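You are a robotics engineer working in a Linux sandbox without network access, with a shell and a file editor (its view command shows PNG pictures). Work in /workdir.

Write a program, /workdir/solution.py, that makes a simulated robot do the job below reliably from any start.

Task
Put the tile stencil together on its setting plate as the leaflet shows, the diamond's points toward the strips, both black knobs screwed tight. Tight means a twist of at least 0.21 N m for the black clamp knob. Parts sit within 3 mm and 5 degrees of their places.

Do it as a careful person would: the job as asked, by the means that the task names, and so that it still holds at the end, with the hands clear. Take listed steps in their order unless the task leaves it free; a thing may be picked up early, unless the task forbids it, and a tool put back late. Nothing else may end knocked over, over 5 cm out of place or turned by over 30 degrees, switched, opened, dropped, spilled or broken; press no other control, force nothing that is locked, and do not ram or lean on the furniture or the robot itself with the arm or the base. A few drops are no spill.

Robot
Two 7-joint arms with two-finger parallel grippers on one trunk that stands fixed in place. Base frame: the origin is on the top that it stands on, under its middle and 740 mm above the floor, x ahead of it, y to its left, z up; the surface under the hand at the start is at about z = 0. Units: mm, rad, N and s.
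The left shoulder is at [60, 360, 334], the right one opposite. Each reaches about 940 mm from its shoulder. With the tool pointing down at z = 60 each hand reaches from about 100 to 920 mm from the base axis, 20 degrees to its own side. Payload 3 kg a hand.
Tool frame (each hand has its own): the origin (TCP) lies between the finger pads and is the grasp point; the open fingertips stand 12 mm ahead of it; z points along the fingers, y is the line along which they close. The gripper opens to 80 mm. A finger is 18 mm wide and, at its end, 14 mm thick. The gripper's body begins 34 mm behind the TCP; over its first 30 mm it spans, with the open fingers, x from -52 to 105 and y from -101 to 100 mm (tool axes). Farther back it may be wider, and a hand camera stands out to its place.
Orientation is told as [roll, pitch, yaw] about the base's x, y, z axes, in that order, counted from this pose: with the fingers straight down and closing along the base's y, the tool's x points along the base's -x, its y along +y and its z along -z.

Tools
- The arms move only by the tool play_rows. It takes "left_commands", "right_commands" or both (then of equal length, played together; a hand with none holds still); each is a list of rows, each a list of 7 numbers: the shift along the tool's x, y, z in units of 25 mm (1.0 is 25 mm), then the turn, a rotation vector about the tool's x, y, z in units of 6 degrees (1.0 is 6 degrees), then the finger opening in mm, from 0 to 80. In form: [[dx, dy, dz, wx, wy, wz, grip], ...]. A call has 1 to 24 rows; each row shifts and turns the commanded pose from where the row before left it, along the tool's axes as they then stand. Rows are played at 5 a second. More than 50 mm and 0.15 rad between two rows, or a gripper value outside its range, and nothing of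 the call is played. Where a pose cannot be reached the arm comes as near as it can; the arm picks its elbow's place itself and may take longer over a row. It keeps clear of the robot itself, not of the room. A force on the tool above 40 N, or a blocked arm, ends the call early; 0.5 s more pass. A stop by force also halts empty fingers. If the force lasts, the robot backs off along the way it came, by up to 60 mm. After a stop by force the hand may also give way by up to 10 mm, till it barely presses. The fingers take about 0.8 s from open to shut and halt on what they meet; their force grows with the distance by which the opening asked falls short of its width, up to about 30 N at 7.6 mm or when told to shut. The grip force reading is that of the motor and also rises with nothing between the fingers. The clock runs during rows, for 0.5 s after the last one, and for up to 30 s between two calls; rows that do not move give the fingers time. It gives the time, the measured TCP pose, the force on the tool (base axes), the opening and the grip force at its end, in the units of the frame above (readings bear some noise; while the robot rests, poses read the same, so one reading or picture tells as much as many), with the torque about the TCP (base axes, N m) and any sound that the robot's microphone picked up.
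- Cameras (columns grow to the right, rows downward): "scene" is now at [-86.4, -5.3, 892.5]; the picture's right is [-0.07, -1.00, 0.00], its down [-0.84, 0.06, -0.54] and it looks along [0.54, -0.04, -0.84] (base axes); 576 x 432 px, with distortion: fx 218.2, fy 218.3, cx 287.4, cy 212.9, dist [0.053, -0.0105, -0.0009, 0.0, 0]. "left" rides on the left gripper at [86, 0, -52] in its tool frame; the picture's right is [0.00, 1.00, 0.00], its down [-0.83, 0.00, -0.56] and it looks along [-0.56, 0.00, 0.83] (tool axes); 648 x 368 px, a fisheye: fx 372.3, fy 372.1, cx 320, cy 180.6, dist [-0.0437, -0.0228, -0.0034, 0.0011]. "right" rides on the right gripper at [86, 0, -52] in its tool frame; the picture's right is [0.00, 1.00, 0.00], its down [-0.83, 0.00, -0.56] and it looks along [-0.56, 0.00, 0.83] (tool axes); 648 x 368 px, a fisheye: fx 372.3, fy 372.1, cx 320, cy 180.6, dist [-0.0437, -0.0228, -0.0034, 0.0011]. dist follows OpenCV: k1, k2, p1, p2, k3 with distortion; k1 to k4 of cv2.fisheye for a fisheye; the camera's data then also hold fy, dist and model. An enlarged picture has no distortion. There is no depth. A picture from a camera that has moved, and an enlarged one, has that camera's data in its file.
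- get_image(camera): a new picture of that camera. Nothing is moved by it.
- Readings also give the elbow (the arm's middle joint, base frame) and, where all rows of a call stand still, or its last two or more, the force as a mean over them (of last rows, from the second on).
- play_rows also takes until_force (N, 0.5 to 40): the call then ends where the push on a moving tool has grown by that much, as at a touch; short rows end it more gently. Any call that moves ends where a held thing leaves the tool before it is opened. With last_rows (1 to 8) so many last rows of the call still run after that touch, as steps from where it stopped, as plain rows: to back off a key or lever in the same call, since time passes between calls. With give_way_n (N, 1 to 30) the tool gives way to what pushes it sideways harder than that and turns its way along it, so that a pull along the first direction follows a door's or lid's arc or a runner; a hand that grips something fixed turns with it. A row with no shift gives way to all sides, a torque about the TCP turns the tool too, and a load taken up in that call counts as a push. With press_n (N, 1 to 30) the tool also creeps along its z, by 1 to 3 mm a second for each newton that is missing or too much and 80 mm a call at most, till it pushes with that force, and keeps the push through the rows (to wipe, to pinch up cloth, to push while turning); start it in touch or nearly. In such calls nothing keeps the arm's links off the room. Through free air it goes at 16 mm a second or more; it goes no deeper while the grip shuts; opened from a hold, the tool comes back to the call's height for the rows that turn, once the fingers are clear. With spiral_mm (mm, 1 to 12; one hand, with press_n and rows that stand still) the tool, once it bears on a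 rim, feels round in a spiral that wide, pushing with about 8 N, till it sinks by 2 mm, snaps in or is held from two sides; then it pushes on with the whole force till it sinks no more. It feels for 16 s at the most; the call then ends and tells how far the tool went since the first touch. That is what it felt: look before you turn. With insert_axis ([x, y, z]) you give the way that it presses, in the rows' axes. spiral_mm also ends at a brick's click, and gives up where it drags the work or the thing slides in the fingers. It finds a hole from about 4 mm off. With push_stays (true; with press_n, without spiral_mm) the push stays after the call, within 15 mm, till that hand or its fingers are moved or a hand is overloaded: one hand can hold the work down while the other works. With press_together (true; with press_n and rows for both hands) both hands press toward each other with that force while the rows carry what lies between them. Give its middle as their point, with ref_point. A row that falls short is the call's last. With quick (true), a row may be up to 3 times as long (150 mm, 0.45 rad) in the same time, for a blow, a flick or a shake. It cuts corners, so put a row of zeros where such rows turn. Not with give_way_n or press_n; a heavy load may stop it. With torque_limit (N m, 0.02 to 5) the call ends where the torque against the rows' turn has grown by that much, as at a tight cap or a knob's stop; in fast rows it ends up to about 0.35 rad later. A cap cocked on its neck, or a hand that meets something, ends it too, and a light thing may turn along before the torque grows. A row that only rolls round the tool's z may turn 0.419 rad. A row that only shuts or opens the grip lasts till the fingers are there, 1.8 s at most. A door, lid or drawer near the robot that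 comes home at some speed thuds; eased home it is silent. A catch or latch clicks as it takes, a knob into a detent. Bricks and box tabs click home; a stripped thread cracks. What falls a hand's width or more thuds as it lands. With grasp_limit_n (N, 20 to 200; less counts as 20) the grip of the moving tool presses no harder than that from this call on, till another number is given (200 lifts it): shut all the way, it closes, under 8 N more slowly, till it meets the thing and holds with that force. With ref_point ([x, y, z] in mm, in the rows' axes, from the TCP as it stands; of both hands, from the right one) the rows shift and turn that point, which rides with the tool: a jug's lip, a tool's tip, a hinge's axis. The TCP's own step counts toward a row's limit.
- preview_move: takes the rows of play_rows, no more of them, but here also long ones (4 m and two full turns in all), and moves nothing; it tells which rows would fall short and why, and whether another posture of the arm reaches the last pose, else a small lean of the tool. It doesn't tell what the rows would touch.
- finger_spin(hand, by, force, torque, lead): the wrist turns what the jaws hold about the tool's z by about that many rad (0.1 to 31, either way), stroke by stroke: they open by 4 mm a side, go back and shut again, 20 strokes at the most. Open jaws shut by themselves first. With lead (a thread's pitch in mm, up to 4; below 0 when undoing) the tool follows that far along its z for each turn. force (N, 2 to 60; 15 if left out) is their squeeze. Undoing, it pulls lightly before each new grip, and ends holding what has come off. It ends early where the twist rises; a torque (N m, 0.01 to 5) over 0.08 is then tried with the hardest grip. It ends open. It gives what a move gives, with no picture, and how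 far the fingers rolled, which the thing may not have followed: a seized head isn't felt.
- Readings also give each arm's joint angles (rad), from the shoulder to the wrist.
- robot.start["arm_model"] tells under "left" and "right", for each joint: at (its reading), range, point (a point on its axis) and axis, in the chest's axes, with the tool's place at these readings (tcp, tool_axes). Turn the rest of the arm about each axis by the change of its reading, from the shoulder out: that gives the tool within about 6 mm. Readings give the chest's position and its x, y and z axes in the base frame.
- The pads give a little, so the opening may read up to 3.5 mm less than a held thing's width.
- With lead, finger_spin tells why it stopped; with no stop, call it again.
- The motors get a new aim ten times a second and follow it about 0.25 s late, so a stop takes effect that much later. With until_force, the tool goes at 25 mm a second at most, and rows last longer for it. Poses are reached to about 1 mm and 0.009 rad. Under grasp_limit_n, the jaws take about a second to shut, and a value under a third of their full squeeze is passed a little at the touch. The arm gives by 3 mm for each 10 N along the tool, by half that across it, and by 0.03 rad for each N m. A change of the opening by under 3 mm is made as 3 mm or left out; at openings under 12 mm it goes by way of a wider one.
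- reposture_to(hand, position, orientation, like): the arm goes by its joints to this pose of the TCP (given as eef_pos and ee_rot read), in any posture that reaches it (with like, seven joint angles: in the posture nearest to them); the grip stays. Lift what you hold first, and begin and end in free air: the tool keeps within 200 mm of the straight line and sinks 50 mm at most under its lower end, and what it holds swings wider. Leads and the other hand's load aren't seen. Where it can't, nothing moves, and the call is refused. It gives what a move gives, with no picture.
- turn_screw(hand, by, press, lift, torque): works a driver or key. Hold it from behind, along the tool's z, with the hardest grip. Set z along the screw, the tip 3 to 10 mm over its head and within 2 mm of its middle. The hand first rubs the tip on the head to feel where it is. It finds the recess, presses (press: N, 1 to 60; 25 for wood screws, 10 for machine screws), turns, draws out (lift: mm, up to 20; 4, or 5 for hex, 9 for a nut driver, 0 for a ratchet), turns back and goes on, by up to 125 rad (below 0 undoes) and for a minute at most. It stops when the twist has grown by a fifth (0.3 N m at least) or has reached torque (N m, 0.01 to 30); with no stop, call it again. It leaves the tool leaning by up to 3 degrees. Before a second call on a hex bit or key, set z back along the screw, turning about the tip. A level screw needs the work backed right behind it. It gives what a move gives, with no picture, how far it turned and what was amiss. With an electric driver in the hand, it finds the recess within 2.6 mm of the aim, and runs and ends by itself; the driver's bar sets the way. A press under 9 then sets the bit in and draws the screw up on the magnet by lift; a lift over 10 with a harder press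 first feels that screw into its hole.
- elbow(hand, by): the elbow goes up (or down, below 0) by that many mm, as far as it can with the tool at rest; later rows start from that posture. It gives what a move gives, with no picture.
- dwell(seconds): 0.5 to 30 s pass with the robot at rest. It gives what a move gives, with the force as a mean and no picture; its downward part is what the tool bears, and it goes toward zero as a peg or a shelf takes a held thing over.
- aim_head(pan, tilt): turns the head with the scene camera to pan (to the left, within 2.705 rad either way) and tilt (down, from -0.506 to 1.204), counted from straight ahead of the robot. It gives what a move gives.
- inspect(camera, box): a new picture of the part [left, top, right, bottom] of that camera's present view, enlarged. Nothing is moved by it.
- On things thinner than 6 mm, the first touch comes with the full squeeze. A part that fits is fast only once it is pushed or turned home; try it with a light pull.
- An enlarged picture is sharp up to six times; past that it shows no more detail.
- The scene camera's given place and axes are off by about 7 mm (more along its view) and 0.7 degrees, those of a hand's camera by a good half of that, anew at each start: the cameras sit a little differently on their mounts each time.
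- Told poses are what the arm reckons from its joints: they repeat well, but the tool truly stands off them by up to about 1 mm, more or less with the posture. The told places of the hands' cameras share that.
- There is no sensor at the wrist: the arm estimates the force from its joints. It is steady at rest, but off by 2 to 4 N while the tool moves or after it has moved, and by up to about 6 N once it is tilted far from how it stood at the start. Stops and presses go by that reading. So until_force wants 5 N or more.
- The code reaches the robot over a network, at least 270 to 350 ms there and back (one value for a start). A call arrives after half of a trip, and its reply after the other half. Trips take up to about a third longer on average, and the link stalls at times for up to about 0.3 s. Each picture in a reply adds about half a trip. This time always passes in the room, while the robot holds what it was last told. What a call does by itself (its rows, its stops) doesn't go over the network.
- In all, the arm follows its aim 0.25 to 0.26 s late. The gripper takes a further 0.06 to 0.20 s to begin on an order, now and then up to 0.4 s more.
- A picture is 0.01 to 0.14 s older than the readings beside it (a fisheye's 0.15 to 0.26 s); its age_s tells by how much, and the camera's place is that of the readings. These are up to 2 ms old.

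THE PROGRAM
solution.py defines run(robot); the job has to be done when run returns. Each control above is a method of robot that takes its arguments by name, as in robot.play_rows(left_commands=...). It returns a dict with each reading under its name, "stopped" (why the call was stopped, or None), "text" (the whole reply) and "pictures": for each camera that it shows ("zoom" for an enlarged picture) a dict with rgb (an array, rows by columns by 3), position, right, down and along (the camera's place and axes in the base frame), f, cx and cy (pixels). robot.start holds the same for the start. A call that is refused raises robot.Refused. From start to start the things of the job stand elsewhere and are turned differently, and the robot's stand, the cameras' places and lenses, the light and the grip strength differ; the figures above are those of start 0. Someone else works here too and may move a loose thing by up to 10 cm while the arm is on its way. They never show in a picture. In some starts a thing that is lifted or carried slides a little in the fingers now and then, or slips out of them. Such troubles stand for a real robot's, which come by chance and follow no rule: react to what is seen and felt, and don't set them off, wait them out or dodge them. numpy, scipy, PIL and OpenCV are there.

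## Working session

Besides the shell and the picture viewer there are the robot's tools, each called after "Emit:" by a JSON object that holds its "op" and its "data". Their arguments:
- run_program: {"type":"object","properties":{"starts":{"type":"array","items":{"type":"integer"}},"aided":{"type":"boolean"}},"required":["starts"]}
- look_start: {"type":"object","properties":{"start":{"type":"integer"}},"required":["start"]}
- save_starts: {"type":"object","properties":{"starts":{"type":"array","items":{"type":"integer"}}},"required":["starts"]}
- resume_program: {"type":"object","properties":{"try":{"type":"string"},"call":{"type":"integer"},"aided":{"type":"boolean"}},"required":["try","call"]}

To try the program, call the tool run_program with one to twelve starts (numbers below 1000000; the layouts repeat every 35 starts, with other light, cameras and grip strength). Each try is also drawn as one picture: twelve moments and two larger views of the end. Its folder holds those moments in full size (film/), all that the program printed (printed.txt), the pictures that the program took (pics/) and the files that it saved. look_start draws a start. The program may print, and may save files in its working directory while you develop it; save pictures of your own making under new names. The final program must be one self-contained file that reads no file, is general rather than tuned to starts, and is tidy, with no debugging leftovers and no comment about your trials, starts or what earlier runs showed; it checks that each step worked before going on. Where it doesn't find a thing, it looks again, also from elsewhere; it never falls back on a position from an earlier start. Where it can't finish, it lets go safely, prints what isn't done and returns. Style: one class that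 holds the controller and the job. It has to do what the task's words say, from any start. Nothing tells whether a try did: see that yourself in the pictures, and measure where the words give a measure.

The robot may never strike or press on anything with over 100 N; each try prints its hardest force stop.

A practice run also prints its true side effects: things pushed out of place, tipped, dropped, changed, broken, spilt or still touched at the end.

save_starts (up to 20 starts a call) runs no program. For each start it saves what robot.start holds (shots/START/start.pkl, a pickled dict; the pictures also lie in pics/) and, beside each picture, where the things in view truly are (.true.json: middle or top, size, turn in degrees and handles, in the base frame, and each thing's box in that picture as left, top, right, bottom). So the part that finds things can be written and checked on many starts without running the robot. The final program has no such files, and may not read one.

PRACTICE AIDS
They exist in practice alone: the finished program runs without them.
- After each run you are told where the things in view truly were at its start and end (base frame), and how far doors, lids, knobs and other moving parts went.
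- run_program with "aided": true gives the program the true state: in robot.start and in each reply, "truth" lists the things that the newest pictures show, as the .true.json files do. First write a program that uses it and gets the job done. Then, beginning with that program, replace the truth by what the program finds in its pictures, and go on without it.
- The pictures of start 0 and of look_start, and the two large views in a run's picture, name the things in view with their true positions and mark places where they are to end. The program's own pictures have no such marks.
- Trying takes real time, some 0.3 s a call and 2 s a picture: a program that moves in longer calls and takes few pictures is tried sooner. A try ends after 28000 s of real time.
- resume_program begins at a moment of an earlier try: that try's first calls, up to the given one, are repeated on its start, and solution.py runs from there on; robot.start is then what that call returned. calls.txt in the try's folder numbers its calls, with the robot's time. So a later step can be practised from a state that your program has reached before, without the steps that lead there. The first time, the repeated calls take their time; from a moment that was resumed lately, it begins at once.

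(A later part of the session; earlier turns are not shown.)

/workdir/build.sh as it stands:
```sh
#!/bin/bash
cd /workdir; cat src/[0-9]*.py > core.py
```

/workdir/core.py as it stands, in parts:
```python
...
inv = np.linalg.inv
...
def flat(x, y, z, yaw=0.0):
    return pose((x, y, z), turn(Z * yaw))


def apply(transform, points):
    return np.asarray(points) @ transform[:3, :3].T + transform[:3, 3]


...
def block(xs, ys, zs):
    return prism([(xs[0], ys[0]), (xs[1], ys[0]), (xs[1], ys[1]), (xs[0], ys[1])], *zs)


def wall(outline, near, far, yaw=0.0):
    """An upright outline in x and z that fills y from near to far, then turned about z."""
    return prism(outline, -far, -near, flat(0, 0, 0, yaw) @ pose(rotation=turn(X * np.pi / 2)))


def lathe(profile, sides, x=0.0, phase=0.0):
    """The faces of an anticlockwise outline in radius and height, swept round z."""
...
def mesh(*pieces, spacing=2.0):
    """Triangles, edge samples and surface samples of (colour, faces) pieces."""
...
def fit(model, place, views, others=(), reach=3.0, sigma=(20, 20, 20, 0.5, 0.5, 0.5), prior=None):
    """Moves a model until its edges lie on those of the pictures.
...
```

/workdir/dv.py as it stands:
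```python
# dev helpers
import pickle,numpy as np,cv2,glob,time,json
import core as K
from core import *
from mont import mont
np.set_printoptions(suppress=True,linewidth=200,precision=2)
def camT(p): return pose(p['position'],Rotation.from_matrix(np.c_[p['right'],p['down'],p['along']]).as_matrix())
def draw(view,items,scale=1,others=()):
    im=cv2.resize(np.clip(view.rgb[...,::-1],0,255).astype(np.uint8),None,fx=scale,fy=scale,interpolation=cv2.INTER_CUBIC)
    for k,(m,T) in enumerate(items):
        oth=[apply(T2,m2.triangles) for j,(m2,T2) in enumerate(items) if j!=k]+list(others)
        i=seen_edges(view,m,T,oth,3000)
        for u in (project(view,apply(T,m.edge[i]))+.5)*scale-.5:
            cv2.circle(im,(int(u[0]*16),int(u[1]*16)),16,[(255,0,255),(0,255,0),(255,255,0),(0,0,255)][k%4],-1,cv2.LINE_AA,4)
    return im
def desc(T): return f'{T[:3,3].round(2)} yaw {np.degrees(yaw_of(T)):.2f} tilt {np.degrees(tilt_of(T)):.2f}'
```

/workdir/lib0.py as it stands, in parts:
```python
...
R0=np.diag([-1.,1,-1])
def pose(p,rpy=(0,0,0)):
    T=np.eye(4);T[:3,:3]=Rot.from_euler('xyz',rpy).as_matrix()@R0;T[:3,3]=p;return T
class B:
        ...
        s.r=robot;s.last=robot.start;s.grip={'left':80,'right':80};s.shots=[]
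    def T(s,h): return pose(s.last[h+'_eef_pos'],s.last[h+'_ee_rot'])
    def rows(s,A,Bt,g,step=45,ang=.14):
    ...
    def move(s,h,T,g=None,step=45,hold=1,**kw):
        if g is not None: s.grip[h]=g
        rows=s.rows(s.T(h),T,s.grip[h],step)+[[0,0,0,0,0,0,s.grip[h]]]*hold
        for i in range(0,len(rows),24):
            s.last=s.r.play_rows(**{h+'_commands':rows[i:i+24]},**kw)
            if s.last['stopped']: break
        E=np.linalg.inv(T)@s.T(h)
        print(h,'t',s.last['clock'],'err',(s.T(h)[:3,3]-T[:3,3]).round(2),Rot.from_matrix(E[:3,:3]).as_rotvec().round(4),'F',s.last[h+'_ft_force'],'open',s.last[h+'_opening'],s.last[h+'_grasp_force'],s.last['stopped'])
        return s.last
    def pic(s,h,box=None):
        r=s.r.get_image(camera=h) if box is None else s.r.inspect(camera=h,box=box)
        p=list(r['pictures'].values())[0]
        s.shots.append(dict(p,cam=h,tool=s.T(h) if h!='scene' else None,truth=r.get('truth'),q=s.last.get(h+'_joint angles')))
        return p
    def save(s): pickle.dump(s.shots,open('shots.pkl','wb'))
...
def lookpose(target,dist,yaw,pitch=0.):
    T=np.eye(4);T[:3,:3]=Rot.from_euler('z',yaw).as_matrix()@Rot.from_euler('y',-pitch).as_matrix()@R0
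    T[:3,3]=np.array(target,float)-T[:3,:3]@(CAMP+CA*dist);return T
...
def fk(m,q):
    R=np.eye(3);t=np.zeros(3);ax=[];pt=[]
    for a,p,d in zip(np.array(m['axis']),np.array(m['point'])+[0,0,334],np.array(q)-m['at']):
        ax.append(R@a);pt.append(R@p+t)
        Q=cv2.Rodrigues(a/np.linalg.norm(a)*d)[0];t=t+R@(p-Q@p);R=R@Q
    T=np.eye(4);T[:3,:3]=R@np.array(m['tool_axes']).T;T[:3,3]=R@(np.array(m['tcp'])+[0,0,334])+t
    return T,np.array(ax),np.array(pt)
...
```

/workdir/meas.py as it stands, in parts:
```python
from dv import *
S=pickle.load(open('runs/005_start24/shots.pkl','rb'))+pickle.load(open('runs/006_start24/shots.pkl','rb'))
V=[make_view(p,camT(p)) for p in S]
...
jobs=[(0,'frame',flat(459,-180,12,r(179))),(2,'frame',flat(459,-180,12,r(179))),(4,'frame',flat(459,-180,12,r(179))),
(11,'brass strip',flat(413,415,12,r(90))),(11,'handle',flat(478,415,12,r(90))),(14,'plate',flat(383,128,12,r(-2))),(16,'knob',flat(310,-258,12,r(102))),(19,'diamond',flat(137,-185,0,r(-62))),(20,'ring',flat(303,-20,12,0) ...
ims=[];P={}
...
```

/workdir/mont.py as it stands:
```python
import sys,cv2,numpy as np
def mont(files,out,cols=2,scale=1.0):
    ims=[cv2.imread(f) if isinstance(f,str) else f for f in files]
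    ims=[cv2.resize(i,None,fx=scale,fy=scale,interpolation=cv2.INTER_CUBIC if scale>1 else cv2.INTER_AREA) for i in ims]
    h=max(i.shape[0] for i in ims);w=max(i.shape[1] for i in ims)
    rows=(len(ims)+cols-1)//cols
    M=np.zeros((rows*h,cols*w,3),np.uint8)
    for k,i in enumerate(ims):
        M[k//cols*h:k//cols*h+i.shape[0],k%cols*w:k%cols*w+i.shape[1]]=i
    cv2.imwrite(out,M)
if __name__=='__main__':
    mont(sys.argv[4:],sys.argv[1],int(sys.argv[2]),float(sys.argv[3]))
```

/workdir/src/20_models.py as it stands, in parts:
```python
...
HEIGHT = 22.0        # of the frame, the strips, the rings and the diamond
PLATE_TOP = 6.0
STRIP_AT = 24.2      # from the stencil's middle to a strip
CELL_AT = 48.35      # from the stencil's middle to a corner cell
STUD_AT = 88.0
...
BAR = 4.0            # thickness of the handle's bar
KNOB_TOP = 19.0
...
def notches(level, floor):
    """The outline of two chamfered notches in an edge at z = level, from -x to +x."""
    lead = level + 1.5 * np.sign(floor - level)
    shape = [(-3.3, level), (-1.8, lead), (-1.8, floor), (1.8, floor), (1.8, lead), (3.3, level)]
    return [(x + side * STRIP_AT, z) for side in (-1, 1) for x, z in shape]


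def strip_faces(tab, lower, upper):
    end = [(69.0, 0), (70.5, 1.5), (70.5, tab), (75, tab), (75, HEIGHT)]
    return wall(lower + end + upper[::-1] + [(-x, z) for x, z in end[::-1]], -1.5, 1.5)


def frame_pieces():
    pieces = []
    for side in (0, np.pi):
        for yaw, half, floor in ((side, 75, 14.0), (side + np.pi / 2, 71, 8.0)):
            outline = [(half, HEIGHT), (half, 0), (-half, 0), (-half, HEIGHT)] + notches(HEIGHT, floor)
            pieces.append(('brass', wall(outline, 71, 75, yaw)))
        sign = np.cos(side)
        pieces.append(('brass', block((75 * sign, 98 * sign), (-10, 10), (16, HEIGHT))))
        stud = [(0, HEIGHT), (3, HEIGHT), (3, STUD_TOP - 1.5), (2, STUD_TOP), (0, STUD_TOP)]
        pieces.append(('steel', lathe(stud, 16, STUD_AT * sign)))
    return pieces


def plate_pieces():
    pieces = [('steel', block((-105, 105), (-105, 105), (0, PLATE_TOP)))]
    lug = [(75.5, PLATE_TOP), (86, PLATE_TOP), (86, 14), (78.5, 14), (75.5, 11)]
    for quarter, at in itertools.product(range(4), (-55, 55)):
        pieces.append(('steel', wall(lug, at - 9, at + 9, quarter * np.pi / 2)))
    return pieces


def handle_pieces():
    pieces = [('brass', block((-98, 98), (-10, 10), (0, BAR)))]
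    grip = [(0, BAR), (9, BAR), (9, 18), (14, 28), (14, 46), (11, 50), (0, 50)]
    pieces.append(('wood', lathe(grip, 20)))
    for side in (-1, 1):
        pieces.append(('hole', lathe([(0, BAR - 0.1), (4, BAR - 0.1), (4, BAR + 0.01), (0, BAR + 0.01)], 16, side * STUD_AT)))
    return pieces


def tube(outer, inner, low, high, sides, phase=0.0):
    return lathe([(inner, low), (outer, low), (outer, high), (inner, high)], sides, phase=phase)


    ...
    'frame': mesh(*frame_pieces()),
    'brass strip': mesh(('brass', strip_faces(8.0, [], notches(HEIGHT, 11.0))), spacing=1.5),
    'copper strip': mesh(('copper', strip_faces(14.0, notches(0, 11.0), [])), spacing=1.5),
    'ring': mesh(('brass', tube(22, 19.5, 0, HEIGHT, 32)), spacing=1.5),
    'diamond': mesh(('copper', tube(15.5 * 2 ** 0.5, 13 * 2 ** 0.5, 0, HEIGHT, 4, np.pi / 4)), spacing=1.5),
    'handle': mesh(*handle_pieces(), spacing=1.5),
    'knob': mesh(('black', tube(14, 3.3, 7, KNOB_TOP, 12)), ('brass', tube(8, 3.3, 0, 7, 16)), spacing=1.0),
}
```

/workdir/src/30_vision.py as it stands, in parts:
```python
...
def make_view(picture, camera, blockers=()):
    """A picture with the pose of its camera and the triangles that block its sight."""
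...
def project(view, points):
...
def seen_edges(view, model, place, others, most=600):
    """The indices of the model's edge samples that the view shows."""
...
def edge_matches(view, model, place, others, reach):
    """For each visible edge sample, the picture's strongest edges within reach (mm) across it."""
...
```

View /workdir/v/a.png

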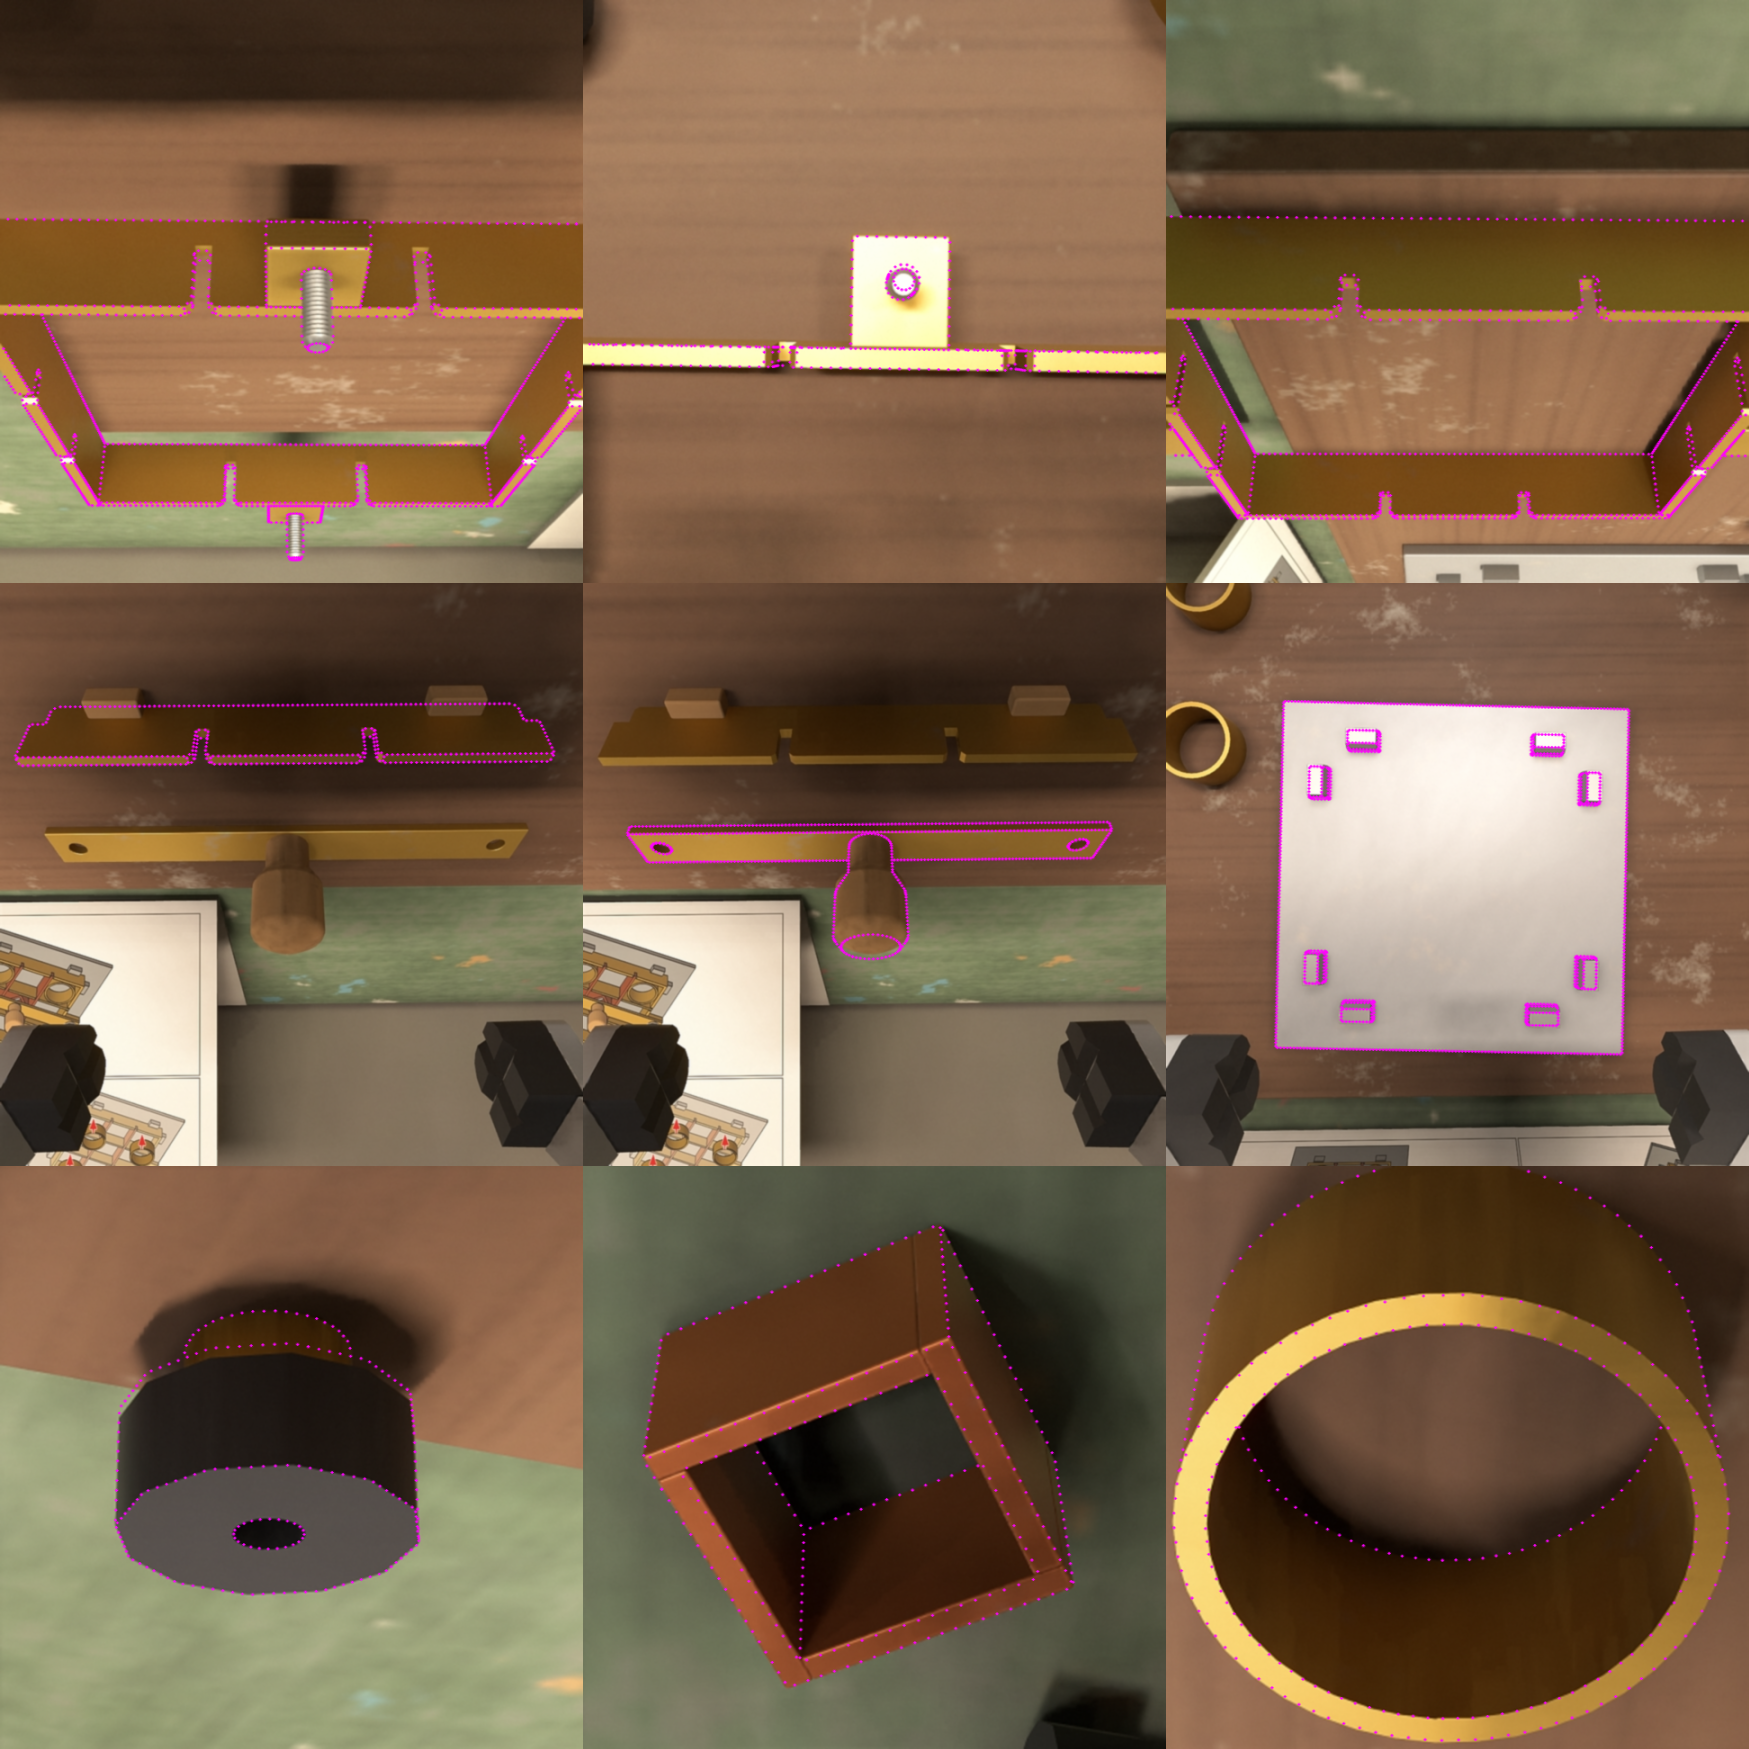

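```bash
cd /workdir; cat > meas2.py <<'EOF'
from dv import *
S=pickle.load(open('runs/005_start24/shots.pkl','rb'))+pickle.load(open('runs/006_start24/shots.pkl','rb'))
V=[make_view(p,camT(p)) for p in S]
P=pickle.load(open('v/P.pkl','rb'))
def nt(d,level,floor):
    lead=level+d['ch']*np.sign(floor-level);w=d['w'];c=d['cw']
    sh=[(-w-c,level),(-w,lead),(-w,floor),(w,floor),(w,lead),(w+c,level)]
    return [(x+s*d['at'],z) for s in(-1,1) for x,z in sh]
def frame(d):
    pieces=[]
    for side in (0,np.pi):
        for yaw,half,floor in ((side,75,d['f1']),(side+np.pi/2,d['in'],d['f2'])):
            pieces.append(('brass',wall([(half,22),(half,0),(-half,0),(-half,22)]+nt(d,22,floor),d['in'],75,yaw)))
        s=np.cos(side)
        pieces.append(('brass',block((75*s,98*s),(-d['ew'],d['ew']),(d['eb'],22))))
        pieces.append(('steel',lathe([(0,22),(d['sr'],22),(d['sr'],38-d['sc']),(d['st'],38),(0,38)],16,d['sa']*s)))
    return mesh(*pieces,spacing=.7)
def strip(d,copper):
    end=[(d['l']-d['lc'],0),(d['l'],d['lc']),(d['l'],d['tab']),(75,d['tab']),(75,22)]
    lo,up=(nt(d,0,d['fl']),[]) if copper else ([],nt(d,22,d['fl']))
    return mesh(('brass',wall(lo+end+up[::-1]+[(-x,z) for x,z in end[::-1]],-d['t'],d['t'])),spacing=.5)
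def plate(d):
    pieces=[('steel',block((-105,105),(-105,105),(0,d['top'])))]
    lug=[(d['a'],d['top']),(d['b'],d['top']),(d['b'],14),(d['a']+d['c'],14),(d['a'],14-d['ch'])]
    for q,at in itertools.product(range(4),(-d['at'],d['at'])): pieces.append(('steel',wall(lug,at-d['w'],at+d['w'],q*np.pi/2)))
    return mesh(*pieces,spacing=1.)
def handle(d):
    B=d['bar'];pieces=[('brass',block((-98,98),(-d['w'],d['w']),(0,B)))]
    pieces.append(('wood',lathe([(0,B),(d['r0'],B),(d['r0'],d['z0']),(d['r1'],d['z1']),(d['r1'],d['z2']),(d['r2'],50),(0,50)],20)))
    for s in(-1,1): pieces.append(('hole',lathe([(0,B-.1),(d['hr'],B-.1),(d['hr'],B+.01),(0,B+.01)],16,s*d['ha'])))
    return mesh(*pieces,spacing=.8)
def knob(d): return mesh(('black',tube(14,d['h'],d['z'],19,12)),('brass',tube(d['r'],d['h'],0,d['z'],16)),spacing=.5)
def ring(d): return mesh(('brass',tube(22,d['i'],0,d['h'],32)),spacing=.7)
def dia(d): return mesh(('brass',tube(15.5*2**.5,d['i']*2**.5,0,d['h'],4,np.pi/4)),spacing=.7)
def solve(name,mk,d,groups):
    # Gauss-Newton over dims, poses refitted
    keys=list(d);poses=[g[1] for g in groups]
    for it in range(6):
        m=mk(d);sp=m
        poses=[fit(m,T,[V[i] for i in g[0]],reach=2 if it<2 else 1,sigma=(5,5,5,.02,.02,.02)).pose for T,g in zip(poses,groups)]
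        D=[]
        for k in keys:
            e=dict(d);e[k]+=.003;m2=mk(e)
            if m2.edge.shape!=m.edge.shape: e[k]-=.006;m2=mk(e);D.append(-(m2.edge-m.edge)/.003 if m2.edge.shape==m.edge.shape else 0*m.edge)
            else: D.append((m2.edge-m.edge)/.003)
        D=np.array(D);D[np.abs(D)>5]=0;tree=cKDTree(m.edge)
        n=len(keys)+6*len(groups);H=np.eye(n)*1e-3;H[:len(keys),:len(keys)]+=np.eye(len(keys))*1;b=np.zeros(n)
        wd=[.8,.6,.4,.25,.2,.15][it]
        for gi,(T,g) in enumerate(zip(poses,groups)):
            for i in g[0]:
                mm=edge_matches(V[i],m,T,[],2);idx=tree.query(mm.local)[1];pts=apply(T,mm.local)
                sp=(project(V[i],pts+.1*np.eye(4,3,-1)[:,None])*mm.across).sum(2);sl=(sp[1:]-sp[0]).T/.1
                J=np.zeros((len(pts),n));J[:,:len(keys)]=np.einsum('knd,nd->nk',D[:,idx]@T[:3,:3].T,sl)
                J[:,len(keys)+6*gi:len(keys)+6*gi+6]=np.c_[sl,np.cross(pts-T[:3,3],sl)]
                miss=mm.target-sp[0][:,None];s=np.hypot(wd*mm.scale,.5)[:,None]
                w=mm.strength*np.exp(-.5*(miss/s)**2);w/=(.2+w.sum(1,keepdims=True))*s**2
                H+=J.T@(J*w.sum(1)[:,None]);b+=J.T@(w*miss).sum(1)
        x=np.linalg.solve(H,b)
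        for k,v in zip(keys,x): d[k]+=v
    sd=np.sqrt(np.diag(np.linalg.inv(H)))
    print(name,{k:f'{d[k]:.2f}~{s:.2f}' for k,s in zip(keys,sd)})
    return m,poses
import functools
K.seen_edges=functools.partial(K.seen_edges,most=4000) if False else K.seen_edges
K.seen_edges.__defaults__=(3000,)
solve('frame',frame,dict(at=24.2,w=1.8,cw=1.5,ch=1.5,f1=14,f2=7,ew=10,eb=16,sr=3,sc=1.5,st=2,sa=88,**{'in':71}),[([0,1],P[0,'frame']),([4,5],P[4,'frame'])])
d=dict(at=24.2,w=1.8,cw=1.5,ch=1.5,l=70.5,lc=1.5,tab=7,fl=11,t=1.5)
solve('brass',lambda d:strip(d,0),dict(d),[([11],P[11,'brass strip']),([9,10],P[11,'brass strip'])])
d['tab']=14;Tc=flat(-55,0,0)@P[11,'brass strip']
solve('copper',lambda d:strip(d,1),dict(d),[([9],Tc)])
solve('plate',plate,dict(top=6,a=75.5,b=86,c=3,ch=3,at=55,w=9),[([14],P[14,'plate']),([13],flat(-2,0,-2)@P[14,'plate'])])
solve('handle',handle,dict(bar=4,w=10,r0=9,z0=18,r1=14,z1=28,z2=46,r2=11,hr=4,ha=88),[([11],P[11,'handle']),([9],P[11,'handle']),([12],flat(1,0,2)@P[11,'handle'])])
solve('knob',knob,dict(h=3.3,z=8,r=8),[([16],P[16,'knob'])])
solve('ring',ring,dict(i=19.5,h=22),[([20],P[20,'ring'])])
solve('dia',dia,dict(i=12.5,h=22),[([19],P[19,'diamond'])])
EOF
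python3 meas2.py
```

```text
frame {'at': '23.98~0.01', 'w': '1.89~0.01', 'cw': '1.20~0.02', 'ch': '1.30~0.03', 'f1': '14.68~0.03', 'f2': '6.68~0.03', 'ew': '9.88~0.01', 'eb': '15.33~0.03', 'sr': '2.91~0.02', 'sc': '1.60~0.14', 'st': '1.99~0.05', 'sa': '87.78~0.06', 'in': '70.93~0.01'}
brass {'at': '24.02~0.02', 'w': '1.88~0.01', 'cw': '1.19~0.04', 'ch': '1.27~0.09', 'l': '70.53~0.04', 'lc': '1.12~0.11', 'tab': '6.98~0.05', 'fl': '10.67~0.04', 't': '1.54~0.01'}
copper {'at': '24.29~0.86', 'w': '1.86~0.04', 'cw': '1.10~0.42', 'ch': '1.39~0.43', 'l': '70.53~0.12', 'lc': '1.23~0.48', 'tab': '14.99~0.16', 'fl': '11.25~0.22', 't': '1.52~0.04'}
plate {'top': '6.04~0.06', 'a': '76.01~0.02', 'b': '87.12~0.03', 'c': '2.15~0.04', 'ch': '2.53~0.21', 'at': '56.16~0.02', 'w': '8.98~0.02'}
handle {'bar': '3.54~0.02', 'w': '9.76~0.04', 'r0': '8.96~0.02', 'z0': '15.59~0.16', 'r1': '14.00~0.02', 'z1': '24.37~0.12', 'z2': '44.28~0.11', 'r2': '9.99~0.08', 'hr': '3.54~0.03', 'ha': '88.07~0.04'}
knob {'h': '3.40~0.04', 'z': '7.96~0.04', 'r': '8.05~0.04'}
ring {'i': '19.31~0.02', 'h': '22.23~0.07'}
dia {'i': '12.61~0.02', 'h': '22.13~0.09'}
```

```bash
cd /workdir; python3 - <<'EOF'
import re
s=open('src/20_models.py').read()
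for a,b in [("STRIP_AT = 24.2 ","STRIP_AT = 24.0 "),("CELL_AT = 48.35","CELL_AT = 48.25"),("level + 1.5 *","level + 1.25 *"),
("[(-3.3, level), (-1.8, lead), (-1.8, floor), (1.8, floor), (1.8, lead), (3.3, level)]","[(-3.1, level), (-1.9, lead), (-1.9, floor), (1.9, floor), (1.9, lead), (3.1, level)]"),
("[(69.0, 0), (70.5, 1.5),","[(69.3, 0), (70.5, 1.2),"),("(side, 75, 14.0), (side + np.pi / 2, 71, 8.0)","(side, 75, 14.7), (side + np.pi / 2, 71, 6.7)"),
("(-10, 10), (16, HEIGHT)","(-9.9, 9.9), (15.5, HEIGHT)"),
("[(75.5, PLATE_TOP), (86, PLATE_TOP), (86, 14), (78.5, 14), (75.5, 11)]","[(76, PLATE_TOP), (87, PLATE_TOP), (87, 14), (78.2, 14), (76, 11.5)]"),("(-55, 55)","(-56.1, 56.1)"),
("(9, 18), (14, 28), (14, 46), (11, 50)","(9, 16), (14, 24.5), (14, 45), (10, 50)"),("(4, BAR - 0.1), (4, BAR + 0.01)","(3.6, BAR - 0.1), (3.6, BAR + 0.01)"),("block((-98, 98), (-10, 10), (0, BAR))","block((-98, 98), (-9.85, 9.85), (0.2, BAR))"),
("strip_faces(8.0, [], notches(HEIGHT, 11.0))","strip_faces(7.0, [], notches(HEIGHT, 10.7))"),("strip_faces(14.0, notches(0, 11.0), [])","strip_faces(15.0, notches(0, 11.3), [])"),
("tube(22, 19.5,","tube(22, 19.35,"),("13 * 2 ** 0.5","12.55 * 2 ** 0.5"),("tube(14, 3.3, 7, KNOB_TOP, 12)), ('brass', tube(8, 3.3, 0, 7, 16)","tube(14, 3.4, 8, KNOB_TOP, 12)), ('brass', tube(8, 3.4, 0, 8, 16)")]:
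    assert a in s,a; s=s.replace(a,b)
open('src/20_models.py','w').write(s)
EOF
./build.sh
cat > solution.py <<'EOF'
import sys,os
sys.path.insert(0,'/workdir')
from lib0 import *
def run(robot):
    b=B(robot);M=robot.start['arm_model']
    def rep(h,q):
        T=fk(M[h],q)[0]
        e=Rot.from_matrix(T[:3,:3]@R0).as_euler('xyz')
        t0=b.last['clock']
        try:
            b.last=robot.reposture_to(hand=h,position=T[:3,3].tolist(),orientation=e.tolist(),like=[float(x) for x in q])
            print(h,'rep',T[:3,3].round(),np.round(q,2),b.last[h+'_joint angles'],b.last['clock']-t0,b.last['stopped'])
        except robot.Refused as x: print('refused',x)
    PARK=[-2.3,-0.2,0,1.0,0,1.8,0]
    HOME=[0.3,-0.35,0,2.3,0,1.2,0]
    rep('right',PARK)
    rep('left',PARK)
    p=b.pic('scene')
    for c in ([350,430,0],[350,80,0],[350,-250,0]):
        u=project(p,np.array(c)+np.array([[x,y,0] for x in(-260,260) for y in(-180,180)]))
        b.pic('scene',[*u.min(0).round().astype(int).tolist(),*u.max(0).round().astype(int).tolist()])
    c=np.array([383,128,18])
    for h,y0 in (('left',-0.6),('right',1.0)):
        rep(h,HOME)
        for dy,pitch,d in [(0,-.3,300),(-1.2,-.3,300),(-1.2,0,220),(0,0,220),(1.2,0,220),(1.2,-.3,300),(.6,-.55,260),(-.6,.1,170)]:
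            b.move(h,lookpose(c,d,y0+dy,pitch),hold=2)
            b.pic(h);b.pic(h,[140,0,500,360])
        if h=='left':
            b.move(h,pose([400,150,75],[0,0,-.6]),g=30)
            rng=np.random.default_rng(0);cum=np.zeros(3);p0=np.array(b.last[h+'_eef_pos'])
            for i in range(36):
                d=np.array([0,0,4.*(-1)**i]) if i<20 else np.r_[rng.normal(0,.8,2),4.*(-1)**i]
                kw=dict(until_force=8) if 10<=i<20 or i>=28 else {}
                b.last=robot.play_rows(left_commands=[[*(d/25),0,0,0,30]],**kw);cum+=d
                print(i,(b.T(h)[:3,:3].T@(np.array(b.last[h+'_eef_pos'])-p0)-cum).round(1),b.last[h+'_ee_rot'],b.last['clock'],b.last[h+'_ft_force'])
                if i>=26: b.pic(h)
            b.move(h,pose([400,150,250],[0,0,-.6]))
        rep(h,PARK)
    b.save()
EOF
```

```text
(no output)
```

Emit:
{"op": "run_program", "data": {"starts": [24]}}

```text
start 24: the program ran to its end; ended at 146 s after 106 calls; force stops 0; side effects: none; picture: runs/007_start24/film.png
truly, at the start (base frame, mm): setting plate middle [383.0, 128.0, 19.0], turned -2.0 degrees; stencil frame middle [459.0, -180.0, 31.0], turned 179.0 degrees; brass strip middle [248.0, 415.0, 23.0], turned -90.0 degrees; copper strip middle [303.0, 415.0, 23.0], turned -90.0 degrees; brass strip middle [413.0, 415.0, 23.0], turned -90.0 degrees; copper strip middle [358.0, 415.0, 23.0], turned -90.0 degrees; brass ring middle [303.0, -20.0, 23.0], turned -90.0 degrees; brass ring middle [135.0, -80.0, 11.0], turned -125.0 degrees; brass ring middle [208.0, -16.0, 23.0], turned 165.0 degrees; brass ring middle [298.0, -101.0, 23.0], turned 141.0 degrees; copper diamond middle [137.0, -185.0, 11.0], turned -62.0 degrees; stencil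 handle middle [478.0, 415.0, 37.0], turned -90.0 degrees; black clamp knob middle [168.0, -236.0, 13.0], turned -99.0 degrees; black clamp knob middle [310.0, -258.0, 22.0], turned 102.0 degrees; stencil leaflet middle [637.0, 166.0, 133.0], turned -90.0 degrees; stencil ware board middle [353.0, 150.0, 10.0], turned -90.0 degrees
truly, at the end (base frame, mm): setting plate middle [383.0, 128.0, 19.0], turned -2.0 degrees; stencil frame middle [459.0, -180.0, 31.0], turned 179.0 degrees; brass strip middle [248.0, 415.0, 23.0], turned -90.0 degrees; copper strip middle [303.0, 415.0, 23.0], turned -90.0 degrees; brass strip middle [413.0, 415.0, 23.0], turned -90.0 degrees; copper strip middle [358.0, 415.0, 23.0], turned -90.0 degrees; brass ring middle [303.0, -20.0, 23.0], turned -90.0 degrees; brass ring middle [135.0, -80.0, 11.0], turned -125.0 degrees; brass ring middle [208.0, -16.0, 23.0], turned 165.0 degrees; brass ring middle [298.0, -101.0, 23.0], turned 141.0 degrees; copper diamond middle [137.0, -185.0, 11.0], turned -62.0 degrees; stencil handle middle [478.0, 415.0, 37.0], turned -90.0 degrees; black clamp knob middle [168.0, -236.0, 13.0], turned -99.0 degrees; black clamp knob middle [310.0, -258.0, 22.0], turned 102.0 degrees
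5] 69.5 [-0.7, -0.1, 0.1]
18 [-0.4 -0.1 -0.4] [0.0, -0.005, -0.595] 70.6 [-1.0, 0.2, 0.2]
19 [-0.3 -0.3  0.4] [0.0, -0.005, -0.595] 71.7 [-1.0, -0.5, -0.1]
20 [-0.4  0.1 -0.2] [0.0, -0.005, -0.595] 72.8 [-1.4, -0.2, 0.4]
21 [ 0.5 -0.5  0.1] [0.0, -0.005, -0.595] 73.8 [-0.5, -0.2, 0.6]
22 [-0.1 -0.3 -0. ] [0.0, -0.005, -0.595] 74.9 [-0.2, -1.2, 0.6]
23 [ 0.1 -0.3  0.2] [0.0, -0.005, -0.595] 75.9 [-0.5, -0.6, 0.9]
24 [-0.3  0.3 -0.4] [0.0, -0.005, -0.595] 77.1 [-1.1, 0.3, 1.4]
25 [ 0.3 -0.1  0.5] [0.0, -0.005, -0.595] 78.3 [-0.7, 0.5, 1.0]
26 [0.4 0.  0.3] [0.0, -0.005, -0.595] 79.3 [-0.4, 0.8, 1.0]
27 [-0.5 -0.1 -0.2] [0.0, -0.007, -0.595] 81.0 [0.4, 0.5, 1.1]
28 [ 0.3 -0.   0.3] [0.0, -0.005, -0.595] 82.8 [-0.8, 0.2, 1.2]
29 [-0.  -0.6  0. ] [0.0, -0.005, -0.595] 84.4 [-1.9, -0.1, 0.0]
30 [ 0.3 -0.  -0.3] [0.0, -0.005, -0.595] 86.0 [-2.7, 0.4, 1.1]
31 [-0.4 -0.2 -0.3] [0.0, -0.005, -0.595] 87.7 [-3.2, 0.4, 0.7]
32 [-0.2 -0.7  0. ] [0.0, -0.005, -0.595] 89.3 [-2.7, -0.3, 0.1]
33 [ 0.3 -0.1  0.2] [0.0, -0.005, -0.595] 90.9 [-2.3, 0.2, 0.0]
34 [ 0.3 -0.   0.4] [0.0, -0.005, -0.595] 92.7 [-2.0, 0.5, 0.4]
35 [-0.4 -0.5 -0.3] [0.0, -0.005, -0.595] 94.3 [-2.2, 0.1, -0.9]
left t 96.7 err [-0.1  0.9  0.3] [-0.002 -0.     0.002] F [-1.2, -0.8, -0.1] open 30.1 0.0 None
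left rep [-219.  672.  855.] [-2.3 -0.2  0.   1.   0.   1.8  0. ] [-2.196, -0.201, -0.072, 1.0, -0.031, 1.801, 0.012] 6.0 None
right rep [ 483. -229.  386.] [ 0.3  -0.35  0.    2.3   0.    1.2   0.  ] [0.291, -0.349, 0.007, 2.299, 0.005, 1.201, -0.003] 5.200000000000003 None
right t 111.0 err [-0.13 -0.8  -1.57] [ 0.002  0.004 -0.   ] F [-0.8, -1.0, 0.0] open 80.0 0.1 None
right t 115.1 err [ 0.37 -0.01 -0.27] [-0.0003 -0.002   0.001 ] F [2.4, -0.1, 0.9] open 80.0 0.1 None
right t 118.2 err [-0.27  0.7   0.43] [-0.002  0.002 -0.003] F [0.0, -0.9, -0.1] open 80.0 0.1 None
right t 122.4 err [ 0.64 -0.34  0.33] [ 0.003 -0.002  0.   ] F [1.2, -0.6, -0.3] open 80.0 0.1 None
right t 126.6 err [-0.83 -0.47  0.23] [-0.003 -0.002  0.003] F [0.5, -0.6, 0.5] open 80.0 0.0 None
right t 129.4 err [0.43 0.52 0.43] [-0.0009 -0.      0.0029] F [-1.0, -1.8, 0.5] open 80.0 0.1 None
right t 132.7 err [-0.6  -0.39 -1.36] [0.0034 0.003  0.0025] F [-3.6, -1.8, -0.5] open 80.0 0.0 None
right t 137.2 err [0.32 0.18 1.02] [-0.0023  0.002  -0.003 ] F [1.0, -0.8, 0.0] open 80.0 0.0 None
right rep [-219. -672.  855.] [-2.3 -0.2  0.   1.   0.   1.8  0. ] [-2.189, -0.206, -0.075, 1.007, -0.035, 1.794, 0.017] 8.100000000000023 None
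```

```bash
cd /workdir; R=$(ls -d runs/* | tail -1); echo $R; cat $R/printed.txt | cut -c1-220 | grep -v "t [0-9.]* err \[ *-\?[01]\." | head -48; python3 mont.py v/a.png 2 1 $(ls $R/pics/*.png | grep -v 000_ | head -4)
```

```text
runs/007_start24
right rep [-219. -672.  855.] [-2.3 -0.2  0.   1.   0.   1.8  0. ] [-2.142, -0.201, -0.112, 0.998, -0.04, 1.801, 0.019] 5.4 None
left rep [-219.  672.  855.] [-2.3 -0.2  0.   1.   0.   1.8  0. ] [-2.208, -0.199, -0.066, 1.0, -0.024, 1.801, 0.012] 4.9 None
left rep [483. 229. 386.] [ 0.3  -0.35  0.    2.3   0.    1.2   0.  ] [0.284, -0.349, 0.017, 2.299, 0.003, 1.201, -0.003] 7.5 None
0 [-0.2  0.2 -0.4] [0.0, -0.005, -0.595] 50.9 [-1.6, -0.9, 1.3]
1 [ 0.  -0.   0.1] [0.0, -0.005, -0.595] 52.0 [-0.7, -1.0, 0.4]
2 [-0.5  0.2  0. ] [0.0, -0.005, -0.595] 53.1 [-1.2, -1.6, 1.1]
3 [-0.2  0.   0.2] [0.0, -0.005, -0.595] 54.2 [-1.4, -1.5, 0.4]
4 [-0.1 -0.2  0. ] [0.0, -0.005, -0.595] 55.4 [-1.2, -0.8, 1.5]
5 [-0.  -0.2 -0.1] [0.0, -0.005, -0.595] 56.5 [-1.2, 0.4, 1.0]
6 [-0.3 -0.1 -0.5] [0.0, -0.005, -0.595] 57.6 [-0.6, -0.1, 1.4]
7 [ 0.1 -0.2  0.1] [0.0, -0.005, -0.595] 58.8 [-0.7, -0.2, 0.8]
8 [-0.3  0.1 -0.4] [0.0, -0.005, -0.595] 59.8 [-1.4, -0.2, 1.5]
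9 [-0.2 -0.2  0. ] [0.0, -0.005, -0.595] 60.9 [-1.0, 0.8, 0.6]
10 [-0.4  0.1  0.2] [0.0, -0.005, -0.595] 62.0 [-0.1, 1.7, 0.9]
11 [-0.4 -0.4  0.2] [0.0, -0.005, -0.595] 63.1 [-0.3, 2.3, -0.2]
12 [ 0.  -0.5 -0.1] [0.0, -0.005, -0.595] 64.2 [0.0, 1.9, 0.9]
13 [ 0.3 -0.3 -0.2] [0.0, -0.005, -0.595] 65.2 [0.0, 0.6, -0.2]
14 [-0.  -0.2  0.1] [0.0, -0.005, -0.595] 66.3 [-0.7, 0.7, 0.4]
15 [-0.  -0.4 -0.1] [0.0, -0.005, -0.595] 67.4 [-0.9, 0.5, 0.5]
16 [-0.5 -0.2  0.2] [0.0, -0.005, -0.595] 68.5 [-0.1, 0.0, 0.3]
17 [-0.3 -0.3  0.1] [0.0, -0.005, -0.595] 69.5 [-0.7, -0.1, 0.1]
18 [-0.4 -0.1 -0.4] [0.0, -0.005, -0.595] 70.6 [-1.0, 0.2, 0.2]
19 [-0.3 -0.3  0.4] [0.0, -0.005, -0.595] 71.7 [-1.0, -0.5, -0.1]
20 [-0.4  0.1 -0.2] [0.0, -0.005, -0.595] 72.8 [-1.4, -0.2, 0.4]
21 [ 0.5 -0.5  0.1] [0.0, -0.005, -0.595] 73.8 [-0.5, -0.2, 0.6]
22 [-0.1 -0.3 -0. ] [0.0, -0.005, -0.595] 74.9 [-0.2, -1.2, 0.6]
23 [ 0.1 -0.3  0.2] [0.0, -0.005, -0.595] 75.9 [-0.5, -0.6, 0.9]
24 [-0.3  0.3 -0.4] [0.0, -0.005, -0.595] 77.1 [-1.1, 0.3, 1.4]
25 [ 0.3 -0.1  0.5] [0.0, -0.005, -0.595] 78.3 [-0.7, 0.5, 1.0]
26 [0.4 0.  0.3] [0.0, -0.005, -0.595] 79.3 [-0.4, 0.8, 1.0]
27 [-0.5 -0.1 -0.2] [0.0, -0.007, -0.595] 81.0 [0.4, 0.5, 1.1]
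28 [ 0.3 -0.   0.3] [0.0, -0.005, -0.595] 82.8 [-0.8, 0.2, 1.2]
29 [-0.  -0.6  0. ] [0.0, -0.005, -0.595] 84.4 [-1.9, -0.1, 0.0]
30 [ 0.3 -0.  -0.3] [0.0, -0.005, -0.595] 86.0 [-2.7, 0.4, 1.1]
31 [-0.4 -0.2 -0.3] [0.0, -0.005, -0.595] 87.7 [-3.2, 0.4, 0.7]
32 [-0.2 -0.7  0. ] [0.0, -0.005, -0.595] 89.3 [-2.7, -0.3, 0.1]
33 [ 0.3 -0.1  0.2] [0.0, -0.005, -0.595] 90.9 [-2.3, 0.2, 0.0]
34 [ 0.3 -0.   0.4] [0.0, -0.005, -0.595] 92.7 [-2.0, 0.5, 0.4]
35 [-0.4 -0.5 -0.3] [0.0, -0.005, -0.595] 94.3 [-2.2, 0.1, -0.9]
left rep [-219.  672.  855.] [-2.3 -0.2  0.   1.   0.   1.8  0. ] [-2.196, -0.201, -0.072, 1.0, -0.031, 1.801, 0.012] 6.0 None
right rep [ 483. -229.  386.] [ 0.3  -0.35  0.    2.3   0.    1.2   0.  ] [0.291, -0.349, 0.007, 2.299, 0.005, 1.201, -0.003] 5.200000000000003 None
right rep [-219. -672.  855.] [-2.3 -0.2  0.   1.   0.   1.8  0. ] [-2.189, -0.206, -0.075, 1.007, -0.035, 1.794, 0.017] 8.100000000000023 None
```

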